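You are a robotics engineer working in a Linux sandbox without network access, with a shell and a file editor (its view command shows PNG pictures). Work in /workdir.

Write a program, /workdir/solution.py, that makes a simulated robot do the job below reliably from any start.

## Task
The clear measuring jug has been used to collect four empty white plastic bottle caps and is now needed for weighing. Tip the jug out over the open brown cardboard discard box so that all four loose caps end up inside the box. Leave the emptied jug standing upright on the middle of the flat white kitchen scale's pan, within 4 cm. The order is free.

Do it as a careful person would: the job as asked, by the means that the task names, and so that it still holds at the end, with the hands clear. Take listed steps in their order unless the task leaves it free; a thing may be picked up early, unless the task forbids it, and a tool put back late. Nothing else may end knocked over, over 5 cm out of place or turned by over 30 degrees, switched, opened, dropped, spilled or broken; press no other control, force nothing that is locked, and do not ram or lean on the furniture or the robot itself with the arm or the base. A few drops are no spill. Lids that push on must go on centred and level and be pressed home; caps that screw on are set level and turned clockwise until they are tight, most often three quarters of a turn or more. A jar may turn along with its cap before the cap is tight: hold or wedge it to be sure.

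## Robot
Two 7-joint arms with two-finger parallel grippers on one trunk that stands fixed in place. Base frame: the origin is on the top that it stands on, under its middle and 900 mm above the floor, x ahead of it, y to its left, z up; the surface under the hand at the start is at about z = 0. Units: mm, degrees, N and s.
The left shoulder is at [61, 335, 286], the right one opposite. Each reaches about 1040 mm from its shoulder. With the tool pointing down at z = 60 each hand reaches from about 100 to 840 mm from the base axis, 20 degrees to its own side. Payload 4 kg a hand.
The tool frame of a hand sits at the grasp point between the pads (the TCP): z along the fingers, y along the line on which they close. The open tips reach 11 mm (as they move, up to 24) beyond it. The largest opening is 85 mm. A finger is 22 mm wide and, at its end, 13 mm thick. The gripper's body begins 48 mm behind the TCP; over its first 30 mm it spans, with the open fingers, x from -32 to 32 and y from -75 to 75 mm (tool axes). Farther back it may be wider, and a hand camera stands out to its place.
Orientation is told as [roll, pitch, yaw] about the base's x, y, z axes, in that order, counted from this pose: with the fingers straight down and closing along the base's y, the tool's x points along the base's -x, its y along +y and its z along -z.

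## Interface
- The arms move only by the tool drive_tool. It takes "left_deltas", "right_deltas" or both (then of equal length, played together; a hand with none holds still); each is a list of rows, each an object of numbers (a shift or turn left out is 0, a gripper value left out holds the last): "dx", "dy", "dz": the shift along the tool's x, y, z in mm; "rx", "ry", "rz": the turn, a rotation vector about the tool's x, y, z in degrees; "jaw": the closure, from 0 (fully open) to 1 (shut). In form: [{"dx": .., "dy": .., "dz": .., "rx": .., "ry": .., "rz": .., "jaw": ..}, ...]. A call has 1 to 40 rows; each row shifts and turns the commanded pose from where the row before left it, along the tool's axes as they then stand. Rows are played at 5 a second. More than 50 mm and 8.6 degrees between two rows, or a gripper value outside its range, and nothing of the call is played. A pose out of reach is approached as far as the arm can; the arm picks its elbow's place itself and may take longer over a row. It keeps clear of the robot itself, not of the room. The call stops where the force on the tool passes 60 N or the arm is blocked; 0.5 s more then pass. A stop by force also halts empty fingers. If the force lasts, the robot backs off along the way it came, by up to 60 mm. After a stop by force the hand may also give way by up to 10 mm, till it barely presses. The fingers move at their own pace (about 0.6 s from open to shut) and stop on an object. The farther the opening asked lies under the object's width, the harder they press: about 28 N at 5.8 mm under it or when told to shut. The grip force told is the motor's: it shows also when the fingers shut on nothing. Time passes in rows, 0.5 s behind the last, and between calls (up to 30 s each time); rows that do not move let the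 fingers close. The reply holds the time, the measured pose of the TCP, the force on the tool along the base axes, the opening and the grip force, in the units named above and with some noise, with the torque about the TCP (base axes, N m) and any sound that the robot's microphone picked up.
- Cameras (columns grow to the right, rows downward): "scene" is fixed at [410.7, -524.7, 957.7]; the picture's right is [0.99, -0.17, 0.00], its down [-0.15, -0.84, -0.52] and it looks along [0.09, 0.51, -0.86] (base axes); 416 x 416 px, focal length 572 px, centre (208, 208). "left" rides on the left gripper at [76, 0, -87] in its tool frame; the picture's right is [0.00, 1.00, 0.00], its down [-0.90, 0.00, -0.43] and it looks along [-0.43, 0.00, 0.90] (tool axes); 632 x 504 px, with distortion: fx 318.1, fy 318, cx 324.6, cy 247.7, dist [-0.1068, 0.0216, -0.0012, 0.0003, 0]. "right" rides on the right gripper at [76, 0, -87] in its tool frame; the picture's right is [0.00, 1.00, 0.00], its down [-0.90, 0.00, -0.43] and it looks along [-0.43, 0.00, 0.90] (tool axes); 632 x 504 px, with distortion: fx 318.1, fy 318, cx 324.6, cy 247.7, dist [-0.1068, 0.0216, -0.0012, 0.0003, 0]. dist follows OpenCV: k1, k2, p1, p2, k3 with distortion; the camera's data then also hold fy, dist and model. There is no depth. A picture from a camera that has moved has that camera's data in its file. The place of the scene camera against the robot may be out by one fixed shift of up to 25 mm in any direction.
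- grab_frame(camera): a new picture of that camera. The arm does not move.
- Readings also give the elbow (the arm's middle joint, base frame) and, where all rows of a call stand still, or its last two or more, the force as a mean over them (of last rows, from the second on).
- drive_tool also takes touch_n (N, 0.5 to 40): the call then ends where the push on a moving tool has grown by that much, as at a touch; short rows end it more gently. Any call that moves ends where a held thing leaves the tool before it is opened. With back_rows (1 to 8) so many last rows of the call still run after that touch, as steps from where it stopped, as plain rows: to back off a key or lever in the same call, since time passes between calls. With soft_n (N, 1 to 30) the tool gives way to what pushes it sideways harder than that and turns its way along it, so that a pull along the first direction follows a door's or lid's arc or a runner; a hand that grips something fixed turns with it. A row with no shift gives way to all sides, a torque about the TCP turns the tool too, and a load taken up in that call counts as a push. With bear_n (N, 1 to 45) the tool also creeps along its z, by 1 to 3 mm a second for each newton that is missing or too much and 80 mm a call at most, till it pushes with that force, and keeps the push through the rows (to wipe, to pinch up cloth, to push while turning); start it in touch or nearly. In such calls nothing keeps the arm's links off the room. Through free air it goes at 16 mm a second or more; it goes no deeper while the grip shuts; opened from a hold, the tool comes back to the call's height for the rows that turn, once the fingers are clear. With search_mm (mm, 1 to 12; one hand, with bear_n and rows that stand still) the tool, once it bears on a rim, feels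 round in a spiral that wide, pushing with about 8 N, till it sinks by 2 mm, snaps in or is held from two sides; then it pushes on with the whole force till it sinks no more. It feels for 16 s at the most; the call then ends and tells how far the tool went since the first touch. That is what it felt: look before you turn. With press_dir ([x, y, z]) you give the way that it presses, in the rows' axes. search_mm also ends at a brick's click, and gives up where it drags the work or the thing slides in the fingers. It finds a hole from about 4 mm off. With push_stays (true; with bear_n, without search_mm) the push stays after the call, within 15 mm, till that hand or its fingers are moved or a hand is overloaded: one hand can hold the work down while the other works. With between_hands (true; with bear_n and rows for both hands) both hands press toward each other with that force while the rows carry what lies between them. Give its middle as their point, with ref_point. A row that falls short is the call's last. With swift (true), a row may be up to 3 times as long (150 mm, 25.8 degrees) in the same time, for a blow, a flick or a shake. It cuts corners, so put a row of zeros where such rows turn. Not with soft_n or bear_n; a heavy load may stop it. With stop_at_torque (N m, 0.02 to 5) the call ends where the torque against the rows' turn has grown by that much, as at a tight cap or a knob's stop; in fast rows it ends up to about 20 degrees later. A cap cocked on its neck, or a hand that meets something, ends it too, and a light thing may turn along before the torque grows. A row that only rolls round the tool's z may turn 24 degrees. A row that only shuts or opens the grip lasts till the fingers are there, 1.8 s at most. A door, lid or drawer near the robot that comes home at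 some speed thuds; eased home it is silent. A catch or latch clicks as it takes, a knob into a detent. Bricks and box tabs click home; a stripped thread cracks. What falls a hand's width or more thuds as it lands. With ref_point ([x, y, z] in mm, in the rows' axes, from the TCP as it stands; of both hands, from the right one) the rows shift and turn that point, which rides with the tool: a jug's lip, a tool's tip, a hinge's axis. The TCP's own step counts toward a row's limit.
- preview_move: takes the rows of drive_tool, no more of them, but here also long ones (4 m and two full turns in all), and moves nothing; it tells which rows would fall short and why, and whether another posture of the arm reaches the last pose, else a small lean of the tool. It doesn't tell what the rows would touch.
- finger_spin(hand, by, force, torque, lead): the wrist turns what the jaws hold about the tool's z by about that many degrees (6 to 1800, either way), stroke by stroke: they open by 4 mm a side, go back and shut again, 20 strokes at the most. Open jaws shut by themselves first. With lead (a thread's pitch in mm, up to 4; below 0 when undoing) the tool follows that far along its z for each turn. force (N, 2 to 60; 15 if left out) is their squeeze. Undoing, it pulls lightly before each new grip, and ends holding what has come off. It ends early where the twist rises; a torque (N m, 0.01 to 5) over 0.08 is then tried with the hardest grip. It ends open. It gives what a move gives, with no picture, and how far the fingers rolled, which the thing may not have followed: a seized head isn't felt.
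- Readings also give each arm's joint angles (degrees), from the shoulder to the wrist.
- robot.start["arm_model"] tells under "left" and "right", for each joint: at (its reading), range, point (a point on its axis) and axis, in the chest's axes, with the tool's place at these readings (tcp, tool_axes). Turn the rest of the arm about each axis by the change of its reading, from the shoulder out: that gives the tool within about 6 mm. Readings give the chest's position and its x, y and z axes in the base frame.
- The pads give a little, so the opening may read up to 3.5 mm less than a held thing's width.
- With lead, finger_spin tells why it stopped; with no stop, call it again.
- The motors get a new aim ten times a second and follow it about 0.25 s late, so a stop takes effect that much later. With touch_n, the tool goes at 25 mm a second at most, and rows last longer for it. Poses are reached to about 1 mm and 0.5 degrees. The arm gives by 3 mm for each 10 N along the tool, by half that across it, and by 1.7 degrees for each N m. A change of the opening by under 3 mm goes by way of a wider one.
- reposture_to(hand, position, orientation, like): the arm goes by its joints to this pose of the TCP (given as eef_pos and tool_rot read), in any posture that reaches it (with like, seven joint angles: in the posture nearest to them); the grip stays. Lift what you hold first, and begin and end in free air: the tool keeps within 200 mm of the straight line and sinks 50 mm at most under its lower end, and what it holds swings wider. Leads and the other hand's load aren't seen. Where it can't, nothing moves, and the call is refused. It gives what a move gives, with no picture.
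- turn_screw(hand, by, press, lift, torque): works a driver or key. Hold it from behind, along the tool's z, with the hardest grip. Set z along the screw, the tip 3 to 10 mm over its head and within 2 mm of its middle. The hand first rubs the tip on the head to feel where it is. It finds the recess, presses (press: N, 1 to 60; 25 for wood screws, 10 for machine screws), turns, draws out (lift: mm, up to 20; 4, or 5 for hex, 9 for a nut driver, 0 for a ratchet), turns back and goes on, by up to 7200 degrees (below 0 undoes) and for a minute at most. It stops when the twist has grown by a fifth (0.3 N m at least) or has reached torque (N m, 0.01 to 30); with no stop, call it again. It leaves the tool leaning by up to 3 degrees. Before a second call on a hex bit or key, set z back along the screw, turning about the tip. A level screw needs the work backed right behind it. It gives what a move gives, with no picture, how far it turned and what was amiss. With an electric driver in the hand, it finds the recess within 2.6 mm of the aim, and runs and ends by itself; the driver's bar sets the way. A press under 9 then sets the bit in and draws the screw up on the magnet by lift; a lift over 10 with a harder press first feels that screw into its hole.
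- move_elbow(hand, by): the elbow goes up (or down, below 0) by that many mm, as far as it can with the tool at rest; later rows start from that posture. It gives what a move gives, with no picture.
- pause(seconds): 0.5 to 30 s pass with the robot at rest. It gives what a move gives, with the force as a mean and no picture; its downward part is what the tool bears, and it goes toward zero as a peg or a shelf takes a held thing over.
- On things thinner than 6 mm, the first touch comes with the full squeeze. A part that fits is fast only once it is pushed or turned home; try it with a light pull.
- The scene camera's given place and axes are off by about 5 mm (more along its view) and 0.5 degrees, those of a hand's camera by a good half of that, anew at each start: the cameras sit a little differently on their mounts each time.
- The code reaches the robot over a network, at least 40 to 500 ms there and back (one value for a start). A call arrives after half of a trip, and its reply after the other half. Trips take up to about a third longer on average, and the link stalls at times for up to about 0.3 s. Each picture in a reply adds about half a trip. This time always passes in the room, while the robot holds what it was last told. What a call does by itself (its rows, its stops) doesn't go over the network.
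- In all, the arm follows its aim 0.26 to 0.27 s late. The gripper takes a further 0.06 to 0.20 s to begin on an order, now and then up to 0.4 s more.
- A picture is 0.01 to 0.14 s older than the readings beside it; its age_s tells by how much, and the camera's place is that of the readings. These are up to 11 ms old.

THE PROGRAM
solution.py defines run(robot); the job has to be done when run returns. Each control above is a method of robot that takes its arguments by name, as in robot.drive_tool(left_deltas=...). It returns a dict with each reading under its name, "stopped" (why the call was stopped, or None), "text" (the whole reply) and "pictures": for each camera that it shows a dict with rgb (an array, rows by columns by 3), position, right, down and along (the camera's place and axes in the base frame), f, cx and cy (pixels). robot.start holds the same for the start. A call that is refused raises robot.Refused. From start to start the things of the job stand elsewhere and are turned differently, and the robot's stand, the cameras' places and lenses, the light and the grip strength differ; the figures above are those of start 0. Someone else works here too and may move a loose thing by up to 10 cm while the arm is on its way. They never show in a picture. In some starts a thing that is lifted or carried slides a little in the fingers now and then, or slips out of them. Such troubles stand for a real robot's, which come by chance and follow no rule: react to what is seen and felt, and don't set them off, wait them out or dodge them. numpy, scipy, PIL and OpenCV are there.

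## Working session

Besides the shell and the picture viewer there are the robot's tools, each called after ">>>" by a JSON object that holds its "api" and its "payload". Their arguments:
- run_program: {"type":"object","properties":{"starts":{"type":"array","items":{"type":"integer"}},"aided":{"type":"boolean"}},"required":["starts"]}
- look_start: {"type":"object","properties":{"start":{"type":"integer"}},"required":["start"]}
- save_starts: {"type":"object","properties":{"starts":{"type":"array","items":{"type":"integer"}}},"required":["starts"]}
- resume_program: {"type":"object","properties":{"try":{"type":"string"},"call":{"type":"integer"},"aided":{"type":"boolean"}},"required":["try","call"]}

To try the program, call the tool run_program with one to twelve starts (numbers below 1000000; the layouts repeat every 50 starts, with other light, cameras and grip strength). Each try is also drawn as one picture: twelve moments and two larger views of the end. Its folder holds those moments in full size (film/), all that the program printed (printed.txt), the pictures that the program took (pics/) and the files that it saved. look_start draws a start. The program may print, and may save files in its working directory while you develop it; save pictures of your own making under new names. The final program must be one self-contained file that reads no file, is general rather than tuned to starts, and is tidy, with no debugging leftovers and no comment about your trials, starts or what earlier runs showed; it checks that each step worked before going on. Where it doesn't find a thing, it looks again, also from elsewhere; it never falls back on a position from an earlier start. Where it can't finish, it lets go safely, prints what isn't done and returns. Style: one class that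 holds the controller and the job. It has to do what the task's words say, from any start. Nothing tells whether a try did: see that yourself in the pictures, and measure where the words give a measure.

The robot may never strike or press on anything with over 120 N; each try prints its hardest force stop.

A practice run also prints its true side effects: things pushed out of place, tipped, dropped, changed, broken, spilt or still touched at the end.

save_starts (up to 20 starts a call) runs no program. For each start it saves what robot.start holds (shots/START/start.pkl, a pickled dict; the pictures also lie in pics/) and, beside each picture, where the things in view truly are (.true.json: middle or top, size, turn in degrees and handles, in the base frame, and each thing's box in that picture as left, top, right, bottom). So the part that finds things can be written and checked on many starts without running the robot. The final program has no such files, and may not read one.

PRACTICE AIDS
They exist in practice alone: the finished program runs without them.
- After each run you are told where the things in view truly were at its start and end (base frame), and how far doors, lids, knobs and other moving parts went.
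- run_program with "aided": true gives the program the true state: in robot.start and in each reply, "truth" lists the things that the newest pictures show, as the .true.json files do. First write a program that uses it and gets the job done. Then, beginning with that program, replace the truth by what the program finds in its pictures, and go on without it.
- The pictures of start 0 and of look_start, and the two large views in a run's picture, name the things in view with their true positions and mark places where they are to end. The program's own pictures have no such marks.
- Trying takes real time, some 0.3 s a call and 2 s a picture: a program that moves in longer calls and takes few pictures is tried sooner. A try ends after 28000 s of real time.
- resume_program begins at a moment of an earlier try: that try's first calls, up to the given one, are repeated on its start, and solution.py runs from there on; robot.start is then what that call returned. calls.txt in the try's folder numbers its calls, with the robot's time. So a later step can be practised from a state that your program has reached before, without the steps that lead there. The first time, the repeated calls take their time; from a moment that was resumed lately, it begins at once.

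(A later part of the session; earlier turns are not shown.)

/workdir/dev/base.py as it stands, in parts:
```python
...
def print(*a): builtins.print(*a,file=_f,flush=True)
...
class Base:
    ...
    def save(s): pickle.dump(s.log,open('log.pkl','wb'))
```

```bash
cd /workdir/runs && ls 042_start111049 042_start111049/pics | head -60; cut -c1-260 042_start111049/calls.txt
```

```text
042_start111049:
calls.txt
film
film.png
pics
printed.txt
solution.py

042_start111049/pics:
000_left.json
000_left.png
000_right.json
000_right.png
000_scene.json
000_scene.png
003_left.json
003_left.png
005_right.json
005_right.png
008_right.json
008_right.png
010_right.json
010_right.png
014_right.json
014_right.png
017_right.json
017_right.png
025_left.json
025_left.png
027_right.json
027_right.png
030_right.json
030_right.png
032_right.json
032_right.png
036_right.json
036_right.png
039_right.json
039_right.png
047_left.json
047_left.png
048_left.json
048_left.png
051_left.json
051_left.png
062_left.json
062_left.png
064_right.json
064_right.png
067_right.json
067_right.png
071_right.json
071_right.png
076_right.json
076_right.png
1 7.5 s reposture_to
2 7.6 s grab_frame
3 9.3 s reposture_to
4 9.4 s grab_frame
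5 16.2 s drive_tool
6 16.3 s grab_frame
7 20.3 s drive_tool
8 20.3 s grab_frame
9 22.4 s drive_tool
10 23.8 s drive_tool
11 23.9 s grab_frame
12 27.8 s drive_tool
13 27.9 s grab_frame
14 29.4 s drive_tool
15 30.6 s drive_tool
16 32.4 s drive_tool
17 34.0 s pause
18 35.2 s drive_tool
19 36.0 s drive_tool
20 36.1 s grab_frame
21 38.6 s reposture_to
22 38.7 s grab_frame
23 44.7 s drive_tool
24 44.8 s grab_frame
25 48.9 s drive_tool
26 49.0 s grab_frame
27 51.2 s drive_tool
28 52.6 s drive_tool
29 52.7 s grab_frame
30 56.8 s drive_tool
31 56.9 s grab_frame
32 58.4 s drive_tool
33 59.8 s drive_tool
34 61.4 s drive_tool
35 68.0 s drive_tool
36 69.2 s reposture_to
37 72.2 s drive_tool
38 72.3 s grab_frame
39 72.5 s grab_frame
40 75.6 s drive_tool
41 75.7 s grab_frame
42 77.4 s drive_tool
43 81.2 s drive_tool
44 83.8 s drive_tool
45 87.7 s drive_tool
46 90.7 s drive_tool
47 92.2 s drive_tool
48 94.0 s drive_tool
49 94.1 s grab_frame
50 96.8 s reposture_to
51 96.9 s grab_frame
52 97.8 s drive_tool
53 98.6 s drive_tool
54 98.6 s grab_frame
55 99.9 s drive_tool
56 101.3 s drive_tool
57 101.4 s grab_frame
58 104.6 s drive_tool
59 105.8 s drive_tool
60 107.4 s drive_tool
61 107.5 s grab_frame
```

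View /workdir/runs/042_start111049/film.png

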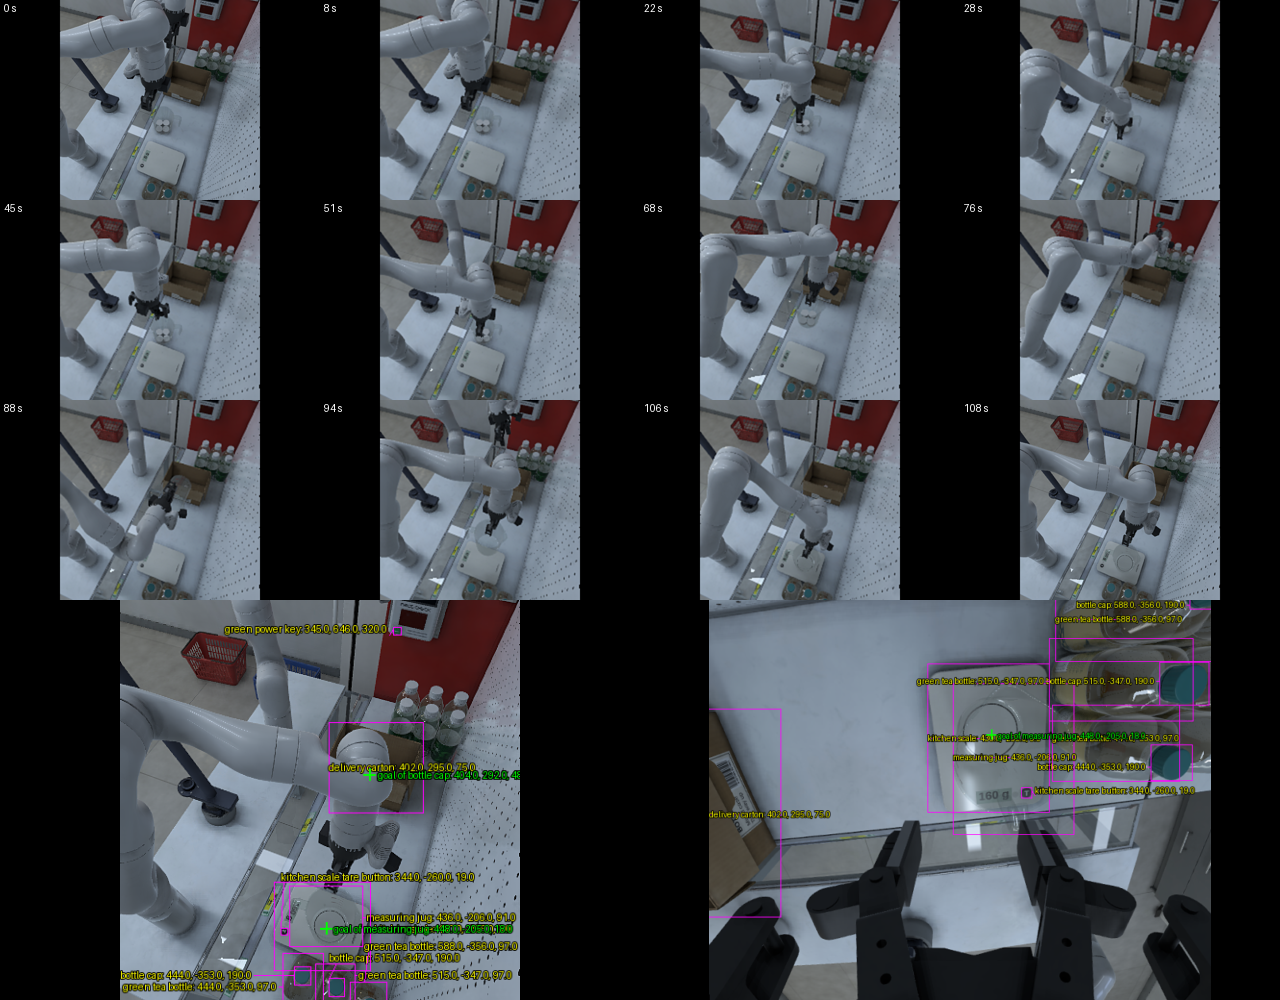

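```bash
cd /workdir/dev && cat > chk42.py <<'E'
import numpy as np
R={100000:((462,-251,91,6),(369,186,-92),(448,-255),[(397,183),(394,171),(326,157),(399,86)]),
101029:((410,-153,91,-8),(412,298,-90),(398,-155),[(398,343),(403,280),(369,211),(434,214)]),
102044:((435,-201,91,-177),(504,238,1),(448,-205),[(390,196),(469,188),(507,192),(418,180)]),
103007:((467,-202,91,-3),(408,238,-118),(448,-205),[(393,198),(400,157),(397,303),(419,271)]),
104013:((385,-260,91,-174),(362,214,12),(398,-255),[(281,189),(349,228),(312,211),(342,186)]),
105018:((516,-202,91,-1),(493,235,-152),(498,-205),[(437,134),(498,265),(497,203),(542,197)]),
106022:((411,-202,91,-8),(392,224,86),(398,-205),[(401,153),(374,121),(437,124),(442,172)]),
107031:((464,-149,91,4),(489,306,-80),(448,-155),[(418,309),(523,295),(505,209),(470,245)]),
108037:((463,-247,91,7),(475,211,-95),(448,-255),[(529,164),(451,192),(450,114),(413,168)]),
109041:((463,-209,91,-4),(466,235,-168),(448,-205),[(458,197),(517,198),(383,153),(427,173)]),
110046:((484,-248,91,174),(526,173,-177),(498,-255),[(495,107),(429,142),(518,168),(590,138)]),
111049:((436,-206,91,-174),(402,295,180),(448,-205),[(378,267),(451,259),(423,232),(409,294)])}
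for s,(j,b,p,cs) in R.items():
    m=complex(*j[:2]); ax=m-14.5*np.exp(1j*np.radians(j[3]))
    loc=[(complex(*c)-complex(*b[:2]))*np.exp(-1j*np.radians(b[2])) for c in cs]
    print(s,'axis off %.0f'%abs(ax-complex(*p)),'middle off %.0f'%abs(m-complex(*p)),'caps max |u| %.0f |v| %.0f'%(max(abs(l.real) for l in loc),max(abs(l.imag) for l in loc)))
E
python chk42.py
```

```text
100000 axis off 3 middle off 15 caps max |u| 99 |v| 42
101029 axis off 5 middle off 12 caps max |u| 87 |v| 43
102044 axis off 5 middle off 14 caps max |u| 115 |v| 56
103007 axis off 6 middle off 19 caps max |u| 75 |v| 40
104013 axis off 4 middle off 14 caps max |u| 84 |v| 23
105018 axis off 5 middle off 18 caps max |u| 97 |v| 63
106022 axis off 5 middle off 13 caps max |u| 104 |v| 54
107031 axis off 5 middle off 17 caps max |u| 98 |v| 69
108037 axis off 6 middle off 17 caps max |u| 99 |v| 58
109041 axis off 3 middle off 16 caps max |u| 98 |v| 63
110046 axis off 6 middle off 16 caps max |u| 98 |v| 64
111049 axis off 2 middle off 12 caps max |u| 49 |v| 63
```

```bash
cd /workdir/dev && python - <<'E'
from PIL import Image
d='../runs/042_start111049/pics/'
ims=[Image.open(d+n+'_right.png') for n in ('005','017','027','039')]
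o=Image.new('RGB',(1264,1008))
for k,i in enumerate(ims): o.paste(i,((k%2)*632,(k//2)*504))
o.save('z.png')
E
cmp ../solution.py ../runs/042_start111049/solution.py && echo same
```

```text
same
```

View /workdir/dev/z.png

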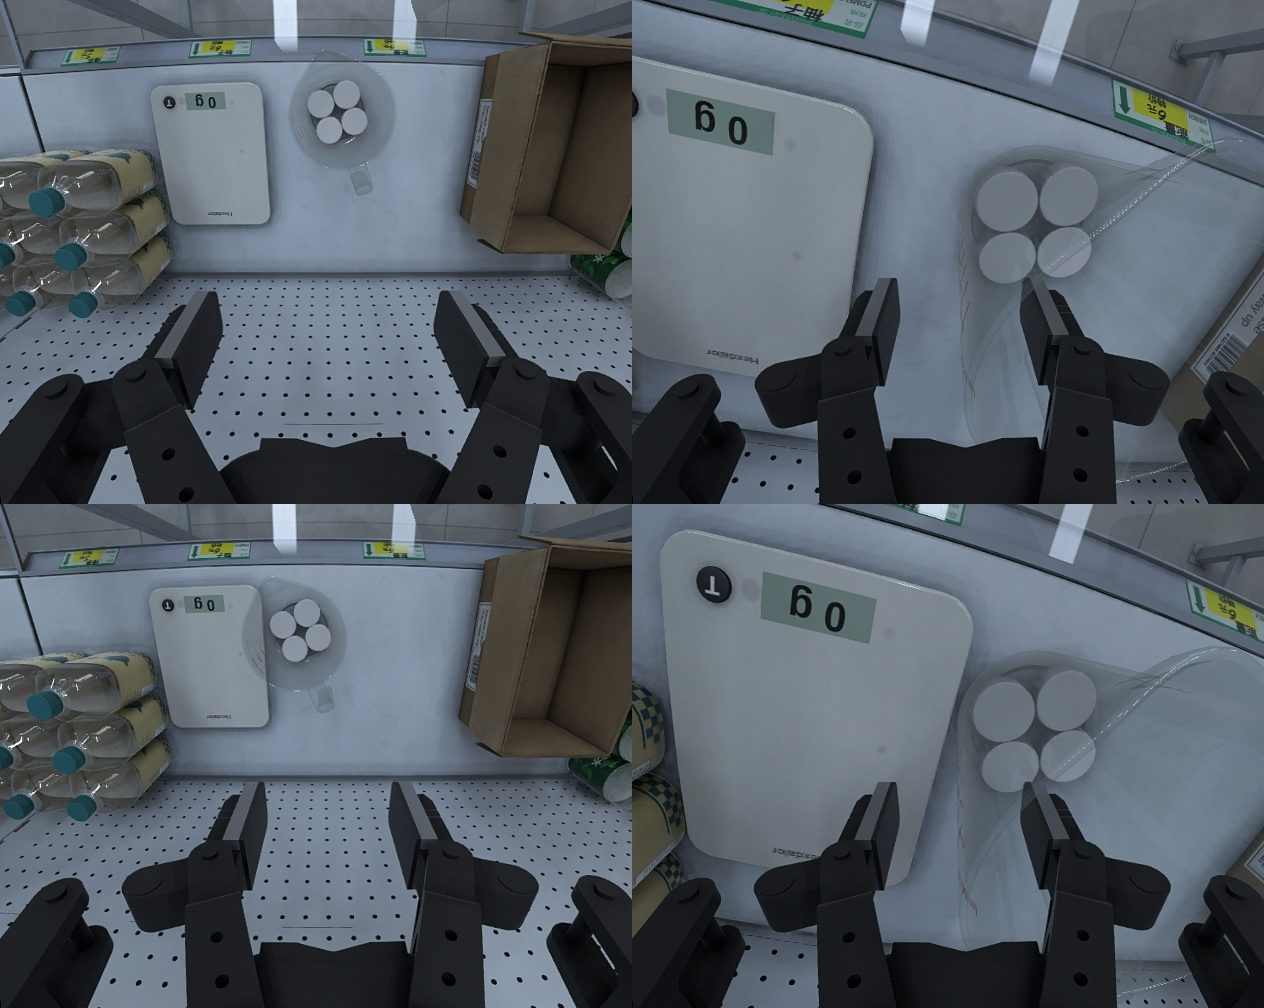

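>>> {"api": "run_program", "payload": {"starts": [112002,113005,114009,115015,116020,117024,118027,119033,120039,121040,122043,123048], "aided": false}}

```text
start 112002: the program ran to its end; ended at 82 s after 43 calls; force stops 0; side effects: none; picture: runs/043_start112002/film.png
truly, at the start (base frame, mm): measuring jug middle [364.0, 13.0, 73.0], turned 3.0 degrees; delivery carton middle [462.0, 248.0, 75.0], turned -90.0 degrees; kitchen scale pan top [448.0, -205.0, 18.0], turned -90.0 degrees; bottle cap middle [331.0, -9.0, 12.0], turned 94.0 degrees; bottle cap middle [329.0, 31.0, 12.0], turned 91.0 degrees; bottle cap middle [370.0, -7.0, 12.0], turned 91.0 degrees; bottle cap middle [368.0, 32.0, 12.0], turned 94.0 degrees; bottle cap middle [444.0, -353.0, 190.0], turned -93.0 degrees; bottle cap middle [445.0, 475.0, 196.0], turned -80.0 degrees; bottle cap middle [515.0, -347.0, 190.0], turned -90.0 degrees; bottle cap middle [524.0, 478.0, 196.0], turned -110.0 degrees; clear ticket flap middle [233.0, 95.0, -3.0], turned to -0.0 degrees (shut 0.0, open 105.0); bottle cap middle [588.0, -356.0, 190.0], turned -88.0 degrees; bottle cap middle [442.0, -452.0, 190.0], turned -92.0 degrees; price ticket middle [270.0, 77.0, -25.0], turned -90.0 degrees
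truly, at the end (base frame, mm): measuring jug middle [436.0, -199.0, 91.0], turned 174.0 degrees; delivery carton middle [462.0, 248.0, 75.0], turned -90.0 degrees; kitchen scale pan top [448.0, -205.0, 18.0], turned -90.0 degrees; bottle cap middle [406.0, 252.0, 14.0], turned 81.0 degrees; bottle cap middle [456.0, 175.0, 14.0], turned 107.0 degrees; bottle cap middle [486.0, 149.0, 14.0], turned -86.0 degrees; bottle cap middle [473.0, 215.0, 14.0], turned 142.0 degrees; bottle cap middle [444.0, -353.0, 190.0], turned -93.0 degrees; bottle cap middle [515.0, -347.0, 190.0], turned -90.0 degrees; bottle cap middle [588.0, -356.0, 190.0], turned -88.0 degrees; kitchen scale middle [430.0, -205.0, 9.0], turned -90.0 degrees; green tea bottle middle [444.0, -353.0, 97.0], turned -93.0 degrees; green tea bottle middle [515.0, -347.0, 97.0], turned -90.0 degrees; bottle cap middle [442.0, -452.0, 190.0], turned -92.0 degrees; kitchen scale tare button middle [344.0, -260.0, 19.0], slid to -0.0 (shut 0.0, open 2.0); green tea bottle middle [588.0, -356.0, 97.0], turned -88.0 degrees
truly, parts that move: clear ticket flap turns from 0 (shut) to 105 (open) degrees: -0 at the start, -0 to -0 on the way, -0 at the end; green power key slides from 0 (shut) to 4 (open) mm: -0 at the start, -0 to -0 on the way, -0 at the end; kitchen scale tare button slides from 0 (shut) to 2 (open) mm: -0 at the start, -0 to -0 on the way, -0 at the end
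Done: the four caps are in the box and the empty jug stands on the scale.

start 113005: the program ran to its end; ended at 80 s after 43 calls; force stops 0; side effects: none; picture: runs/043_start113005/film.png
truly, at the start (base frame, mm): measuring jug middle [429.0, 0.0, 73.0], turned -12.0 degrees; delivery carton middle [442.0, 242.0, 75.0], turned 86.0 degrees; kitchen scale pan top [448.0, -205.0, 18.0], turned -90.0 degrees; bottle cap middle [392.0, -12.0, 12.0], turned 79.0 degrees; bottle cap middle [400.0, 26.0, 12.0], turned 76.0 degrees; bottle cap middle [430.0, -20.0, 12.0], turned 76.0 degrees; bottle cap middle [438.0, 18.0, 12.0], turned 79.0 degrees; bottle cap middle [444.0, -353.0, 190.0], turned -93.0 degrees; bottle cap middle [445.0, 475.0, 196.0], turned -80.0 degrees; bottle cap middle [515.0, -347.0, 190.0], turned -90.0 degrees; bottle cap middle [524.0, 478.0, 196.0], turned -110.0 degrees; bottle cap middle [588.0, -356.0, 190.0], turned -88.0 degrees; kitchen scale middle [430.0, -205.0, 9.0], turned -90.0 degrees; kitchen scale tare button middle [344.0, -260.0, 19.0], slid to -0.0 (shut 0.0, open 2.0); green tea bottle middle [444.0, -353.0, 97.0], turned -93.0 degrees; clear ticket flap middle [233.0, 95.0, -3.0], turned to -0.0 degrees (shut 0.0, open 105.0)
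truly, at the end (base frame, mm): measuring jug middle [436.0, -208.0, 91.0], turned -175.0 degrees; delivery carton middle [442.0, 242.0, 75.0], turned 86.0 degrees; kitchen scale pan top [448.0, -205.0, 18.0], turned -90.0 degrees; bottle cap middle [494.0, 176.0, 25.0], turned -151.0 degrees; bottle cap middle [474.0, 239.0, 14.0], turned 155.0 degrees; bottle cap middle [378.0, 144.0, 14.0], turned -65.0 degrees; bottle cap middle [481.0, 200.0, 14.0], turned 94.0 degrees; bottle cap middle [444.0, -353.0, 190.0], turned -93.0 degrees; bottle cap middle [515.0, -347.0, 190.0], turned -90.0 degrees; bottle cap middle [588.0, -356.0, 190.0], turned -88.0 degrees; kitchen scale middle [430.0, -205.0, 9.0], turned -90.0 degrees; green tea bottle middle [444.0, -353.0, 97.0], turned -93.0 degrees; green tea bottle middle [515.0, -347.0, 97.0], turned -90.0 degrees; kitchen scale tare button middle [344.0, -260.0, 19.0], slid to -0.0 (shut 0.0, open 2.0); green tea bottle middle [588.0, -356.0, 97.0], turned -88.0 degrees; green tea bottle middle [442.0, -452.0, 97.0], turned -92.0 degrees
truly, parts that move: kitchen scale tare button slides from 0 (shut) to 2 (open) mm: -0 at the start, -0 to -0 on the way, -0 at the end; clear ticket flap turns from 0 (shut) to 105 (open) degrees: -0 at the start, -0 to -0 on the way, -0 at the end; green power key slides from 0 (shut) to 4 (open) mm: -0 at the start, -0 to -0 on the way, -0 at the end
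Done: the four caps are in the box and the empty jug stands on the scale.

start 114009: the program ran to its end; ended at 80 s after 43 calls; force stops 0; side effects: none; picture: runs/043_start114009/film.png
truly, at the start (base frame, mm): measuring jug middle [413.0, -65.0, 73.0], turned 3.0 degrees; delivery carton middle [536.0, 209.0, 75.0], turned 171.0 degrees; kitchen scale pan top [498.0, -255.0, 18.0], turned -90.0 degrees; bottle cap middle [380.0, -87.0, 12.0], turned 94.0 degrees; bottle cap middle [378.0, -47.0, 12.0], turned 91.0 degrees; bottle cap middle [419.0, -85.0, 12.0], turned 91.0 degrees; bottle cap middle [417.0, -46.0, 12.0], turned 94.0 degrees; bottle cap middle [494.0, -403.0, 190.0], turned -93.0 degrees; bottle cap middle [495.0, 425.0, 196.0], turned -80.0 degrees; kitchen scale tare button middle [394.0, -310.0, 19.0], slid to -0.0 (shut 0.0, open 2.0); bottle cap middle [492.0, -502.0, 190.0], turned -92.0 degrees; green tea bottle middle [494.0, -403.0, 97.0], turned -93.0 degrees; kitchen scale middle [480.0, -255.0, 9.0], turned -90.0 degrees; price ticket middle [320.0, -238.0, -25.0], turned -90.0 degrees; bottle cap middle [574.0, 428.0, 196.0], turned -110.0 degrees; bottle cap middle [638.0, -406.0, 190.0], turned -88.0 degrees
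truly, at the end (base frame, mm): measuring jug middle [485.0, -251.0, 91.0], turned 180.0 degrees; delivery carton middle [536.0, 209.0, 75.0], turned 171.0 degrees; kitchen scale pan top [498.0, -255.0, 18.0], turned -90.0 degrees; bottle cap middle [535.0, 153.0, 14.0], turned -57.0 degrees; bottle cap middle [562.0, 218.0, 14.0], turned -143.0 degrees; bottle cap middle [500.0, 163.0, 23.0], turned -3.0 degrees; bottle cap middle [518.0, 216.0, 14.0], turned 164.0 degrees; bottle cap middle [494.0, -403.0, 190.0], turned -93.0 degrees; bottle cap middle [565.0, -397.0, 190.0], turned -90.0 degrees; bottle cap middle [638.0, -406.0, 190.0], turned -88.0 degrees; kitchen scale middle [480.0, -255.0, 9.0], turned -90.0 degrees; green tea bottle middle [494.0, -403.0, 97.0], turned -93.0 degrees; green tea bottle middle [565.0, -397.0, 97.0], turned -90.0 degrees; bottle cap middle [492.0, -502.0, 190.0], turned -92.0 degrees; kitchen scale tare button middle [394.0, -310.0, 19.0], slid to -0.0 (shut 0.0, open 2.0); green tea bottle middle [638.0, -406.0, 97.0], turned -88.0 degrees
truly, parts that move: kitchen scale tare button slides from 0 (shut) to 2 (open) mm: -0 at the start, -0 to -0 on the way, -0 at the end; green power key slides from 0 (shut) to 4 (open) mm: -0 at the start, -0 to -0 on the way, -0 at the end; clear ticket flap turns from 0 (shut) to 105 (open) degrees: -0 at the start, -0 to -0 on the way, -0 at the end
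Done: the four caps are in the box and the empty jug stands on the scale.

start 115015: the program ran to its end; ended at 132 s after 64 calls; force stops 0; side effects: none; picture: runs/043_start115015/film.png
truly, at the start (base frame, mm): measuring jug middle [517.0, -19.0, 73.0], turned -6.0 degrees; delivery carton middle [474.0, 222.0, 75.0], turned 14.0 degrees; kitchen scale pan top [448.0, -205.0, 18.0], turned -90.0 degrees; bottle cap middle [481.0, -35.0, 12.0], turned 86.0 degrees; bottle cap middle [485.0, 4.0, 12.0], turned 83.0 degrees; bottle cap middle [520.0, -38.0, 12.0], turned 83.0 degrees; bottle cap middle [523.0, 1.0, 12.0], turned 85.0 degrees; bottle cap middle [444.0, -353.0, 190.0], turned -93.0 degrees; bottle cap middle [515.0, -347.0, 190.0], turned -90.0 degrees; bottle cap middle [442.0, -452.0, 190.0], turned -92.0 degrees; bottle cap middle [588.0, -356.0, 190.0], turned -88.0 degrees; green tea bottle middle [444.0, -353.0, 97.0], turned -93.0 degrees; bottle cap middle [515.0, -454.0, 190.0], turned -89.0 degrees; bottle cap middle [445.0, 475.0, 196.0], turned -80.0 degrees; kitchen scale tare button middle [344.0, -260.0, 19.0], slid to -0.0 (shut 0.0, open 2.0); kitchen scale middle [430.0, -205.0, 9.0], turned -90.0 degrees
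truly, at the end (base frame, mm): measuring jug middle [433.0, -207.0, 91.0], turned -174.0 degrees; delivery carton middle [474.0, 222.0, 75.0], turned 14.0 degrees; kitchen scale pan top [448.0, -205.0, 18.0], turned -90.0 degrees; bottle cap middle [530.0, 179.0, 14.0], turned -131.0 degrees; bottle cap middle [452.0, 158.0, 34.0], turned -20.0 degrees; bottle cap middle [453.0, 159.0, 14.0], turned -70.0 degrees; bottle cap middle [488.0, 166.0, 23.0], turned 83.0 degrees; bottle cap middle [444.0, -353.0, 190.0], turned -93.0 degrees; bottle cap middle [515.0, -347.0, 190.0], turned -90.0 degrees; bottle cap middle [588.0, -356.0, 190.0], turned -88.0 degrees; kitchen scale middle [430.0, -205.0, 9.0], turned -90.0 degrees; green tea bottle middle [444.0, -353.0, 97.0], turned -93.0 degrees; green tea bottle middle [515.0, -347.0, 97.0], turned -90.0 degrees; bottle cap middle [442.0, -452.0, 190.0], turned -92.0 degrees; kitchen scale tare button middle [344.0, -260.0, 19.0], slid to -0.0 (shut 0.0, open 2.0); green tea bottle middle [588.0, -356.0, 97.0], turned -88.0 degrees
truly, parts that move: kitchen scale tare button slides from 0 (shut) to 2 (open) mm: -0 at the start, -0 to -0 on the way, -0 at the end; green power key slides from 0 (shut) to 4 (open) mm: -0 at the start, -0 to -0 on the way, -0 at the end; clear ticket flap turns from 0 (shut) to 105 (open) degrees: -0 at the start, -0 to -0 on the way, -0 at the end
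Setback: only 3 caps show in the box
Perhaps not done: the empty jug stands on the scale, but only 3 of the four caps can be told apart in the box.

start 116020: the program ran to its end; ended at 83 s after 43 calls; force stops 0; side effects: none; picture: runs/043_start116020/film.png
truly, at the start (base frame, mm): measuring jug middle [485.0, -15.0, 73.0], turned 180.0 degrees; delivery carton middle [474.0, 200.0, 75.0], turned 165.0 degrees; kitchen scale pan top [498.0, -205.0, 18.0], turned -90.0 degrees; bottle cap middle [519.0, 5.0, 12.0], turned -89.0 degrees; bottle cap middle [519.0, -35.0, 12.0], turned -92.0 degrees; bottle cap middle [480.0, 4.0, 12.0], turned -92.0 degrees; bottle cap middle [480.0, -35.0, 12.0], turned -89.0 degrees; bottle cap middle [494.0, -353.0, 190.0], turned -93.0 degrees; bottle cap middle [565.0, -347.0, 190.0], turned -90.0 degrees; bottle cap middle [492.0, -452.0, 190.0], turned -92.0 degrees; clear ticket flap middle [283.0, 95.0, -3.0], turned to -0.0 degrees (shut 0.0, open 105.0); bottle cap middle [495.0, 475.0, 196.0], turned -80.0 degrees; bottle cap middle [638.0, -356.0, 190.0], turned -88.0 degrees; green tea bottle middle [494.0, -353.0, 97.0], turned -93.0 degrees; kitchen scale tare button middle [394.0, -260.0, 19.0], slid to -0.0 (shut 0.0, open 2.0)
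truly, at the end (base frame, mm): measuring jug middle [507.0, -204.0, 91.0], turned 2.0 degrees; delivery carton middle [474.0, 200.0, 75.0], turned 165.0 degrees; kitchen scale pan top [498.0, -205.0, 18.0], turned -90.0 degrees; bottle cap middle [479.0, 137.0, 14.0], turned 81.0 degrees; bottle cap middle [469.0, 183.0, 25.0], turned -41.0 degrees; bottle cap middle [523.0, 124.0, 14.0], turned 176.0 degrees; bottle cap middle [409.0, 172.0, 14.0], turned 14.0 degrees; bottle cap middle [494.0, -353.0, 190.0], turned -93.0 degrees; bottle cap middle [565.0, -347.0, 190.0], turned -90.0 degrees; bottle cap middle [638.0, -356.0, 190.0], turned -88.0 degrees; kitchen scale middle [480.0, -205.0, 9.0], turned -90.0 degrees; green tea bottle middle [494.0, -353.0, 97.0], turned -93.0 degrees; green tea bottle middle [565.0, -347.0, 97.0], turned -90.0 degrees; kitchen scale tare button middle [394.0, -260.0, 19.0], slid to -0.0 (shut 0.0, open 2.0); green tea bottle middle [638.0, -356.0, 97.0], turned -88.0 degrees; green tea bottle middle [492.0, -452.0, 97.0], turned -92.0 degrees
truly, parts that move: clear ticket flap turns from 0 (shut) to 105 (open) degrees: -0 at the start, -0 to -0 on the way, -0 at the end; kitchen scale tare button slides from 0 (shut) to 2 (open) mm: -0 at the start, -0 to -0 on the way, -0 at the end; green power key slides from 0 (shut) to 4 (open) mm: -0 at the start, -0 to -0 on the way, -0 at the end
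Done: the four caps are in the box and the empty jug stands on the scale.

start 117024: the program ran to its end; ended at 84 s after 43 calls; force stops 0; side effects: none; picture: runs/043_start117024/film.png
truly, at the start (base frame, mm): measuring jug middle [485.0, -65.0, 73.0], turned 180.0 degrees; delivery carton middle [466.0, 178.0, 75.0], turned 81.0 degrees; kitchen scale pan top [498.0, -255.0, 18.0], turned -90.0 degrees; bottle cap middle [519.0, -45.0, 12.0], turned -89.0 degrees; bottle cap middle [519.0, -85.0, 12.0], turned -92.0 degrees; bottle cap middle [480.0, -46.0, 12.0], turned -92.0 degrees; bottle cap middle [480.0, -85.0, 12.0], turned -89.0 degrees; bottle cap middle [495.0, 425.0, 196.0], turned -80.0 degrees; bottle cap middle [494.0, -403.0, 190.0], turned -93.0 degrees; bottle cap middle [565.0, -397.0, 190.0], turned -90.0 degrees; bottle cap middle [574.0, 428.0, 196.0], turned -110.0 degrees; clear ticket flap middle [283.0, 45.0, -3.0], turned to -0.0 degrees (shut 0.0, open 105.0); bottle cap middle [490.0, 512.0, 196.0], turned -95.0 degrees; bottle cap middle [492.0, -502.0, 190.0], turned -92.0 degrees; price ticket middle [320.0, 27.0, -25.0], turned -90.0 degrees; kitchen scale tare button middle [394.0, -310.0, 19.0], slid to -0.0 (shut 0.0, open 2.0)
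truly, at the end (base frame, mm): measuring jug middle [507.0, -252.0, 91.0], turned -9.0 degrees; delivery carton middle [466.0, 178.0, 75.0], turned 81.0 degrees; kitchen scale pan top [498.0, -255.0, 18.0], turned -90.0 degrees; bottle cap middle [486.0, 179.0, 14.0], turned 120.0 degrees; bottle cap middle [499.0, 70.0, 14.0], turned 172.0 degrees; bottle cap middle [435.0, 171.0, 14.0], turned 95.0 degrees; bottle cap middle [466.0, 75.0, 25.0], turned -73.0 degrees; bottle cap middle [494.0, -403.0, 190.0], turned -93.0 degrees; bottle cap middle [565.0, -397.0, 190.0], turned -90.0 degrees; bottle cap middle [638.0, -406.0, 190.0], turned -88.0 degrees; kitchen scale middle [480.0, -255.0, 9.0], turned -90.0 degrees; green tea bottle middle [494.0, -403.0, 97.0], turned -93.0 degrees; green tea bottle middle [565.0, -397.0, 97.0], turned -90.0 degrees; kitchen scale tare button middle [394.0, -310.0, 19.0], slid to -0.0 (shut 0.0, open 2.0); bottle cap middle [492.0, -502.0, 190.0], turned -92.0 degrees; green tea bottle middle [638.0, -406.0, 97.0], turned -88.0 degrees
truly, parts that move: clear ticket flap turns from 0 (shut) to 105 (open) degrees: -0 at the start, -0 to -0 on the way, -0 at the end; kitchen scale tare button slides from 0 (shut) to 2 (open) mm: -0 at the start, -0 to -0 on the way, -0 at the end; green power key slides from 0 (shut) to 4 (open) mm: -0 at the start, -0 to -0 on the way, -0 at the end
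Done: the four caps are in the box and the empty jug stands on the scale.

start 118027: the program ran to its end; ended at 91 s after 43 calls; force stops 0; side effects: none; picture: runs/043_start118027/film.png
truly, at the start (base frame, mm): measuring jug middle [513.0, -53.0, 73.0], turned -159.0 degrees; delivery carton middle [462.0, 198.0, 75.0], turned -90.0 degrees; kitchen scale pan top [448.0, -255.0, 18.0], turned -90.0 degrees; bottle cap middle [538.0, -23.0, 12.0], turned -68.0 degrees; bottle cap middle [552.0, -60.0, 12.0], turned -71.0 degrees; bottle cap middle [502.0, -37.0, 12.0], turned -71.0 degrees; bottle cap middle [516.0, -73.0, 12.0], turned -68.0 degrees; bottle cap middle [444.0, -403.0, 190.0], turned -93.0 degrees; bottle cap middle [515.0, -397.0, 190.0], turned -90.0 degrees; bottle cap middle [445.0, 425.0, 196.0], turned -80.0 degrees; bottle cap middle [588.0, -406.0, 190.0], turned -88.0 degrees; kitchen scale middle [430.0, -255.0, 9.0], turned -90.0 degrees; kitchen scale tare button middle [344.0, -310.0, 19.0], slid to -0.0 (shut 0.0, open 2.0); green tea bottle middle [444.0, -403.0, 97.0], turned -93.0 degrees; bottle cap middle [442.0, -502.0, 190.0], turned -92.0 degrees; bottle cap middle [524.0, 428.0, 196.0], turned -110.0 degrees
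truly, at the end (base frame, mm): measuring jug middle [463.0, -258.0, 91.0], turned 6.0 degrees; delivery carton middle [462.0, 198.0, 75.0], turned -90.0 degrees; kitchen scale pan top [448.0, -255.0, 18.0], turned -90.0 degrees; bottle cap middle [457.0, 215.0, 14.0], turned -104.0 degrees; bottle cap middle [406.0, 110.0, 25.0], turned -152.0 degrees; bottle cap middle [507.0, 114.0, 14.0], turned 86.0 degrees; bottle cap middle [448.0, 99.0, 25.0], turned -88.0 degrees; bottle cap middle [444.0, -403.0, 190.0], turned -93.0 degrees; bottle cap middle [515.0, -397.0, 190.0], turned -90.0 degrees; bottle cap middle [588.0, -406.0, 190.0], turned -88.0 degrees; green tea bottle middle [444.0, -403.0, 97.0], turned -93.0 degrees; kitchen scale middle [430.0, -255.0, 9.0], turned -90.0 degrees; green tea bottle middle [515.0, -397.0, 97.0], turned -90.0 degrees; kitchen scale tare button middle [344.0, -310.0, 19.0], slid to -0.0 (shut 0.0, open 2.0); green tea bottle middle [588.0, -406.0, 97.0], turned -88.0 degrees; green power key middle [345.0, 596.0, 320.0], slid to -0.0 (shut 0.0, open 4.0)
truly, parts that move: kitchen scale tare button slides from 0 (shut) to 2 (open) mm: -0 at the start, -0 to -0 on the way, -0 at the end; green power key slides from 0 (shut) to 4 (open) mm: -0 at the start, -0 to -0 on the way, -0 at the end; clear ticket flap turns from 0 (shut) to 105 (open) degrees: -0 at the start, -0 to -0 on the way, -0 at the end
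Done: the four caps are in the box and the empty jug stands on the scale.

start 119033: the program ran to its end; ended at 87 s after 43 calls; force stops 0; side effects: none; picture: runs/043_start119033/film.png
truly, at the start (base frame, mm): measuring jug middle [418.0, -54.0, 73.0], turned 171.0 degrees; delivery carton middle [506.0, 167.0, 75.0], turned 173.0 degrees; kitchen scale pan top [498.0, -255.0, 18.0], turned -90.0 degrees; bottle cap middle [454.0, -40.0, 12.0], turned -98.0 degrees; bottle cap middle [448.0, -78.0, 12.0], turned -101.0 degrees; bottle cap middle [416.0, -34.0, 12.0], turned -101.0 degrees; bottle cap middle [410.0, -72.0, 12.0], turned -98.0 degrees; bottle cap middle [494.0, -403.0, 190.0], turned -93.0 degrees; bottle cap middle [495.0, 425.0, 196.0], turned -80.0 degrees; bottle cap middle [565.0, -397.0, 190.0], turned -90.0 degrees; kitchen scale tare button middle [394.0, -310.0, 19.0], slid to -0.0 (shut 0.0, open 2.0); bottle cap middle [574.0, 428.0, 196.0], turned -110.0 degrees; clear ticket flap middle [283.0, 45.0, -3.0], turned to -0.0 degrees (shut 0.0, open 105.0); kitchen scale middle [480.0, -255.0, 9.0], turned -90.0 degrees; bottle cap middle [492.0, -502.0, 190.0], turned -92.0 degrees; green tea bottle middle [494.0, -403.0, 97.0], turned -93.0 degrees
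truly, at the end (base frame, mm): measuring jug middle [514.0, -255.0, 91.0], turned 2.0 degrees; delivery carton middle [506.0, 167.0, 75.0], turned 173.0 degrees; kitchen scale pan top [498.0, -255.0, 18.0], turned -90.0 degrees; bottle cap middle [520.0, 90.0, 25.0], turned 174.0 degrees; bottle cap middle [563.0, 101.0, 14.0], turned 71.0 degrees; bottle cap middle [534.0, 183.0, 14.0], turned 152.0 degrees; bottle cap middle [482.0, 116.0, 14.0], turned -107.0 degrees; bottle cap middle [494.0, -403.0, 190.0], turned -93.0 degrees; bottle cap middle [565.0, -397.0, 190.0], turned -90.0 degrees; bottle cap middle [638.0, -406.0, 190.0], turned -88.0 degrees; kitchen scale middle [480.0, -255.0, 9.0], turned -90.0 degrees; green tea bottle middle [494.0, -403.0, 97.0], turned -93.0 degrees; green tea bottle middle [565.0, -397.0, 97.0], turned -90.0 degrees; kitchen scale tare button middle [394.0, -310.0, 19.0], slid to -0.0 (shut 0.0, open 2.0); green tea bottle middle [638.0, -406.0, 97.0], turned -88.0 degrees; green tea bottle middle [492.0, -502.0, 97.0], turned -92.0 degrees
truly, parts that move: kitchen scale tare button slides from 0 (shut) to 2 (open) mm: -0 at the start, -0 to -0 on the way, -0 at the end; clear ticket flap turns from 0 (shut) to 105 (open) degrees: -0 at the start, -0 to -0 on the way, -0 at the end; green power key slides from 0 (shut) to 4 (open) mm: -0 at the start, -0 to -0 on the way, -0 at the end
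Done: the four caps are in the box and the empty jug stands on the scale.

start 120039: the program ran to its end; ended at 77 s after 43 calls; force stops 0; side effects: none; picture: runs/043_start120039/film.png
truly, at the start (base frame, mm): measuring jug middle [485.0, -65.0, 73.0], turned 180.0 degrees; delivery carton middle [501.0, 139.0, 75.0], turned 169.0 degrees; kitchen scale pan top [498.0, -255.0, 18.0], turned -90.0 degrees; bottle cap middle [519.0, -45.0, 12.0], turned -89.0 degrees; bottle cap middle [519.0, -85.0, 12.0], turned -92.0 degrees; bottle cap middle [480.0, -46.0, 12.0], turned -92.0 degrees; bottle cap middle [480.0, -85.0, 12.0], turned -89.0 degrees; bottle cap middle [495.0, 425.0, 196.0], turned -80.0 degrees; bottle cap middle [494.0, -403.0, 190.0], turned -93.0 degrees; clear ticket flap middle [283.0, 45.0, -3.0], turned to -0.0 degrees (shut 0.0, open 105.0); bottle cap middle [565.0, -397.0, 190.0], turned -90.0 degrees; price ticket middle [320.0, 27.0, -25.0], turned -90.0 degrees; bottle cap middle [574.0, 428.0, 196.0], turned -110.0 degrees
truly, at the end (base frame, mm): measuring jug middle [508.0, -249.0, 91.0], turned -1.0 degrees; delivery carton middle [501.0, 139.0, 75.0], turned 169.0 degrees; kitchen scale pan top [498.0, -255.0, 18.0], turned -90.0 degrees; bottle cap middle [473.0, 101.0, 14.0], turned 65.0 degrees; bottle cap middle [486.0, 169.0, 14.0], turned -82.0 degrees; bottle cap middle [509.0, 72.0, 14.0], turned 26.0 degrees; bottle cap middle [403.0, 97.0, 14.0], turned 69.0 degrees; bottle cap middle [494.0, -403.0, 190.0], turned -93.0 degrees; bottle cap middle [565.0, -397.0, 190.0], turned -90.0 degrees; bottle cap middle [638.0, -406.0, 190.0], turned -88.0 degrees; kitchen scale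 middle [480.0, -255.0, 9.0], turned -90.0 degrees; green tea bottle middle [494.0, -403.0, 97.0], turned -93.0 degrees; green tea bottle middle [565.0, -397.0, 97.0], turned -90.0 degrees; kitchen scale tare button middle [394.0, -310.0, 19.0], slid to -0.0 (shut 0.0, open 2.0); green tea bottle middle [638.0, -406.0, 97.0], turned -88.0 degrees; price ticket middle [320.0, -238.0, -25.0], turned -90.0 degrees
truly, parts that move: clear ticket flap turns from 0 (shut) to 105 (open) degrees: -0 at the start, -0 to -0 on the way, -0 at the end; green power key slides from 0 (shut) to 4 (open) mm: -0 at the start, -0 to -0 on the way, -0 at the end; kitchen scale tare button slides from 0 (shut) to 2 (open) mm: -0 at the start, -0 to -0 on the way, -0 at the end
Done: the four caps are in the box and the empty jug stands on the scale.

start 121040: the program ran to its end; ended at 81 s after 43 calls; force stops 0; side effects: none; picture: runs/043_start121040/film.png
truly, at the start (base frame, mm): measuring jug middle [540.0, -63.0, 73.0], turned -158.0 degrees; delivery carton middle [478.0, 180.0, 75.0], turned -180.0 degrees; kitchen scale pan top [498.0, -255.0, 18.0], turned -90.0 degrees; bottle cap middle [564.0, -32.0, 12.0], turned -66.0 degrees; bottle cap middle [579.0, -68.0, 12.0], turned -69.0 degrees; bottle cap middle [528.0, -47.0, 12.0], turned -69.0 degrees; bottle cap middle [543.0, -83.0, 12.0], turned -67.0 degrees; bottle cap middle [494.0, -403.0, 190.0], turned -93.0 degrees; bottle cap middle [565.0, -397.0, 190.0], turned -90.0 degrees; bottle cap middle [495.0, 425.0, 196.0], turned -80.0 degrees; kitchen scale tare button middle [394.0, -310.0, 19.0], slid to -0.0 (shut 0.0, open 2.0); kitchen scale middle [480.0, -255.0,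 9.0], turned -90.0 degrees; bottle cap middle [492.0, -502.0, 190.0], turned -92.0 degrees; green tea bottle middle [494.0, -403.0, 97.0], turned -93.0 degrees; bottle cap middle [574.0, 428.0, 196.0], turned -110.0 degrees; price ticket middle [320.0, -238.0, -25.0], turned -90.0 degrees
truly, at the end (base frame, mm): measuring jug middle [516.0, -249.0, 91.0], turned 7.0 degrees; delivery carton middle [478.0, 180.0, 75.0], turned -180.0 degrees; kitchen scale pan top [498.0, -255.0, 18.0], turned -90.0 degrees; bottle cap middle [424.0, 226.0, 14.0], turned -176.0 degrees; bottle cap middle [511.0, 136.0, 14.0], turned 80.0 degrees; bottle cap middle [482.0, 174.0, 22.0], turned -73.0 degrees; bottle cap middle [456.0, 145.0, 14.0], turned -104.0 degrees; bottle cap middle [494.0, -403.0, 190.0], turned -93.0 degrees; bottle cap middle [565.0, -397.0, 190.0], turned -90.0 degrees; bottle cap middle [638.0, -406.0, 190.0], turned -88.0 degrees; kitchen scale middle [480.0, -255.0, 9.0], turned -90.0 degrees; green tea bottle middle [494.0, -403.0, 97.0], turned -93.0 degrees; green tea bottle middle [565.0, -397.0, 97.0], turned -90.0 degrees; bottle cap middle [492.0, -502.0, 190.0], turned -92.0 degrees; kitchen scale tare button middle [394.0, -310.0, 19.0], slid to -0.0 (shut 0.0, open 2.0); green tea bottle middle [638.0, -406.0, 97.0], turned -88.0 degrees
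truly, parts that move: kitchen scale tare button slides from 0 (shut) to 2 (open) mm: -0 at the start, -0 to -0 on the way, -0 at the end; green power key slides from 0 (shut) to 4 (open) mm: -0 at the start, -0 to -0 on the way, -0 at the end; clear ticket flap turns from 0 (shut) to 105 (open) degrees: -0 at the start, -0 to -0 on the way, -0 at the end
Done: the four caps are in the box and the empty jug stands on the scale.

start 122043: the program ran to its end; ended at 90 s after 43 calls; force stops 0; side effects: none; picture: runs/043_start122043/film.png
truly, at the start (base frame, mm): measuring jug middle [314.0, 29.0, 73.0], turned -163.0 degrees; delivery carton middle [480.0, 290.0, 75.0], turned 91.0 degrees; kitchen scale pan top [398.0, -155.0, 18.0], turned -90.0 degrees; bottle cap middle [341.0, 57.0, 12.0], turned -72.0 degrees; bottle cap middle [352.0, 20.0, 12.0], turned -75.0 degrees; bottle cap middle [303.0, 46.0, 12.0], turned -75.0 degrees; bottle cap middle [315.0, 9.0, 12.0], turned -72.0 degrees; bottle cap middle [394.0, -303.0, 190.0], turned -93.0 degrees; bottle cap middle [465.0, -297.0, 190.0], turned -90.0 degrees; bottle cap middle [538.0, -306.0, 190.0], turned -88.0 degrees; bottle cap middle [392.0, -402.0, 190.0], turned -92.0 degrees; bottle cap middle [465.0, -404.0, 190.0], turned -89.0 degrees; green tea bottle middle [394.0, -303.0, 97.0], turned -93.0 degrees; green tea bottle middle [465.0, -297.0, 97.0], turned -90.0 degrees; kitchen scale middle [380.0, -155.0, 9.0], turned -90.0 degrees; bottle cap middle [395.0, 525.0, 196.0], turned -80.0 degrees
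truly, at the end (base frame, mm): measuring jug middle [413.0, -157.0, 91.0], turned -2.0 degrees; delivery carton middle [480.0, 290.0, 75.0], turned 91.0 degrees; kitchen scale pan top [398.0, -155.0, 18.0], turned -90.0 degrees; bottle cap middle [538.0, 195.0, 25.0], turned 151.0 degrees; bottle cap middle [417.0, 267.0, 25.0], turned -168.0 degrees; bottle cap middle [420.0, 206.0, 25.0], turned 139.0 degrees; bottle cap middle [495.0, 256.0, 14.0], turned 123.0 degrees; bottle cap middle [394.0, -303.0, 190.0], turned -93.0 degrees; bottle cap middle [465.0, -297.0, 190.0], turned -90.0 degrees; bottle cap middle [538.0, -306.0, 190.0], turned -88.0 degrees; kitchen scale middle [380.0, -155.0, 9.0], turned -90.0 degrees; green tea bottle middle [394.0, -303.0, 97.0], turned -93.0 degrees; green tea bottle middle [465.0, -297.0, 97.0], turned -90.0 degrees; bottle cap middle [392.0, -402.0, 190.0], turned -92.0 degrees; kitchen scale tare button middle [294.0, -210.0, 19.0], slid to -0.0 (shut 0.0, open 2.0); green tea bottle middle [538.0, -306.0, 97.0], turned -88.0 degrees
truly, parts that move: kitchen scale tare button slides from 0 (shut) to 2 (open) mm: -0 at the start, -0 to -0 on the way, -0 at the end; clear ticket flap turns from 0 (shut) to 105 (open) degrees: -0 at the start, -0 to -0 on the way, -0 at the end
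Done: the four caps are in the box and the empty jug stands on the scale.

start 123048: the program ran to its end; ended at 79 s after 43 calls; force stops 0; side effects: none; picture: runs/043_start123048/film.png
truly, at the start (base frame, mm): measuring jug middle [435.0, -15.0, 73.0], turned 180.0 degrees; delivery carton middle [436.0, 229.0, 75.0], turned -157.0 degrees; kitchen scale pan top [448.0, -205.0, 18.0], turned -90.0 degrees; bottle cap middle [469.0, 5.0, 12.0], turned -89.0 degrees; bottle cap middle [469.0, -35.0, 12.0], turned -92.0 degrees; bottle cap middle [430.0, 4.0, 12.0], turned -92.0 degrees; bottle cap middle [430.0, -35.0, 12.0], turned -89.0 degrees; bottle cap middle [444.0, -353.0, 190.0], turned -93.0 degrees; bottle cap middle [515.0, -347.0, 190.0], turned -90.0 degrees; bottle cap middle [588.0, -356.0, 190.0], turned -88.0 degrees; bottle cap middle [445.0, 475.0, 196.0], turned -80.0 degrees; bottle cap middle [442.0, -452.0, 190.0], turned -92.0 degrees; green tea bottle middle [444.0, -353.0, 97.0], turned -93.0 degrees; bottle cap middle [524.0, 478.0, 196.0], turned -110.0 degrees; bottle cap middle [515.0, -454.0, 190.0], turned -89.0 degrees
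truly, at the end (base frame, mm): measuring jug middle [464.0, -205.0, 91.0], turned -6.0 degrees; delivery carton middle [436.0, 229.0, 75.0], turned -157.0 degrees; kitchen scale pan top [448.0, -205.0, 18.0], turned -90.0 degrees; bottle cap middle [453.0, 176.0, 24.0], turned 142.0 degrees; bottle cap middle [436.0, 159.0, 14.0], turned -32.0 degrees; bottle cap middle [351.0, 183.0, 25.0], turned 79.0 degrees; bottle cap middle [331.0, 247.0, 14.0], turned -160.0 degrees; bottle cap middle [444.0, -353.0, 190.0], turned -93.0 degrees; bottle cap middle [515.0, -347.0, 190.0], turned -90.0 degrees; bottle cap middle [588.0, -356.0, 190.0], turned -88.0 degrees; kitchen scale middle [430.0, -205.0, 9.0], turned -90.0 degrees; green tea bottle middle [444.0, -353.0, 97.0], turned -93.0 degrees; green tea bottle middle [515.0, -347.0, 97.0], turned -90.0 degrees; kitchen scale tare button middle [344.0, -260.0, 19.0], slid to -0.0 (shut 0.0, open 2.0); green tea bottle middle [588.0, -356.0, 97.0], turned -88.0 degrees; green tea bottle middle [442.0, -452.0, 97.0], turned -92.0 degrees
truly, parts that move: green power key slides from 0 (shut) to 4 (open) mm: -0 at the start, -0 to -0 on the way, -0 at the end; clear ticket flap turns from 0 (shut) to 105 (open) degrees: -0 at the start, -0 to -0 on the way, -0 at the end; kitchen scale tare button slides from 0 (shut) to 2 (open) mm: -0 at the start, -0 to -0 on the way, -0 at the end
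Done: the four caps are in the box and the empty jug stands on the scale.
```

```bash
cd /workdir/dev && cat > chk43.py <<'E'
import numpy as np
R={112002:((436,-199,91,174),(462,248,-90),(448,-205),[(406,252),(456,175),(486,149),(473,215)]),
113005:((436,-208,91,-175),(442,242,86),(448,-205),[(494,176),(474,239),(378,144),(481,200)]),
114009:((485,-251,91,180),(536,209,171),(498,-255),[(535,153),(562,218),(500,163),(518,216)]),
115015:((433,-207,91,-174),(474,222,14),(448,-205),[(530,179),(452,158),(453,159),(488,166)]),
116020:((507,-204,91,2),(474,200,165),(498,-205),[(479,137),(469,183),(523,124),(409,172)]),
117024:((507,-252,91,-9),(466,178,81),(498,-255),[(486,179),(499,70),(435,171),(466,75)]),
118027:((463,-258,91,6),(462,198,-90),(448,-255),[(457,215),(406,110),(507,114),(448,99)]),
119033:((514,-255,91,2),(506,167,173),(498,-255),[(520,90),(563,101),(534,183),(482,116)]),
120039:((508,-249,91,-1),(501,139,169),(498,-255),[(473,101),(486,169),(509,72),(403,97)]),
121040:((516,-249,91,7),(478,180,-180),(498,-255),[(424,226),(511,136),(482,174),(456,145)]),
122043:((413,-157,91,-2),(480,290,91),(398,-155),[(538,195),(417,267),(420,206),(495,256)]),
123048:((464,-205,91,-6),(436,229,-157),(448,-205),[(453,176),(436,159),(351,183),(331,247)])}
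for s,(j,b,p,cs) in R.items():
    m=complex(*j[:2]); ax=m-14.5*np.exp(1j*np.radians(j[3]))
    loc=[(complex(*c)-complex(*b[:2]))*np.exp(-1j*np.radians(b[2])) for c in cs]
    print(s,'axis off %.0f'%abs(ax-complex(*p)),'middle off %.0f'%abs(m-complex(*p)),'caps max |u| %.0f |v| %.0f'%(max(abs(l.real) for l in loc),max(abs(l.imag) for l in loc)))
E
python chk43.py; md5sum ../solution.py ../runs/043_start115015/solution.py
python - <<'E'
from PIL import Image
import glob
d='../runs/043_start115015/pics/'
L=sorted(glob.glob(d+'*_left.png'))[-2:]+sorted(glob.glob(d+'*_right.png'))[-1:]+sorted(glob.glob('../runs/043_start123048/pics/*_left.png'))[-1:]
o=Image.new('RGB',(1264,1008))
for k,f in enumerate(L): o.paste(Image.open(f),((k%2)*632,(k//2)*504))
o.save('z.png'); print(L)
E
```

```text
112002 axis off 5 middle off 13 caps max |u| 99 |v| 56
113005 axis off 3 middle off 12 caps max |u| 102 |v| 57
114009 axis off 4 middle off 14 caps max |u| 28 |v| 55
115015 axis off 1 middle off 15 caps max |u| 44 |v| 58
116020 axis off 6 middle off 9 caps max |u| 67 |v| 61
117024 axis off 7 middle off 9 caps max |u| 102 |v| 49
118027 axis off 5 middle off 15 caps max |u| 99 |v| 56
119033 axis off 2 middle off 16 caps max |u| 65 |v| 75
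120039 axis off 8 middle off 12 caps max |u| 88 |v| 64
121040 axis off 6 middle off 19 caps max |u| 54 |v| 46
122043 axis off 2 middle off 15 caps max |u| 96 |v| 63
123048 axis off 2 middle off 16 caps max |u| 96 |v| 64
04cbb8a759616f3c65daadbeac2ca567  ../solution.py
04cbb8a759616f3c65daadbeac2ca567  ../runs/043_start115015/solution.py
['../runs/043_start115015/pics/065_left.png', '../runs/043_start115015/pics/068_left.png', '../runs/043_start115015/pics/082_right.png', '../runs/043_start123048/pics/040_left.png']
```

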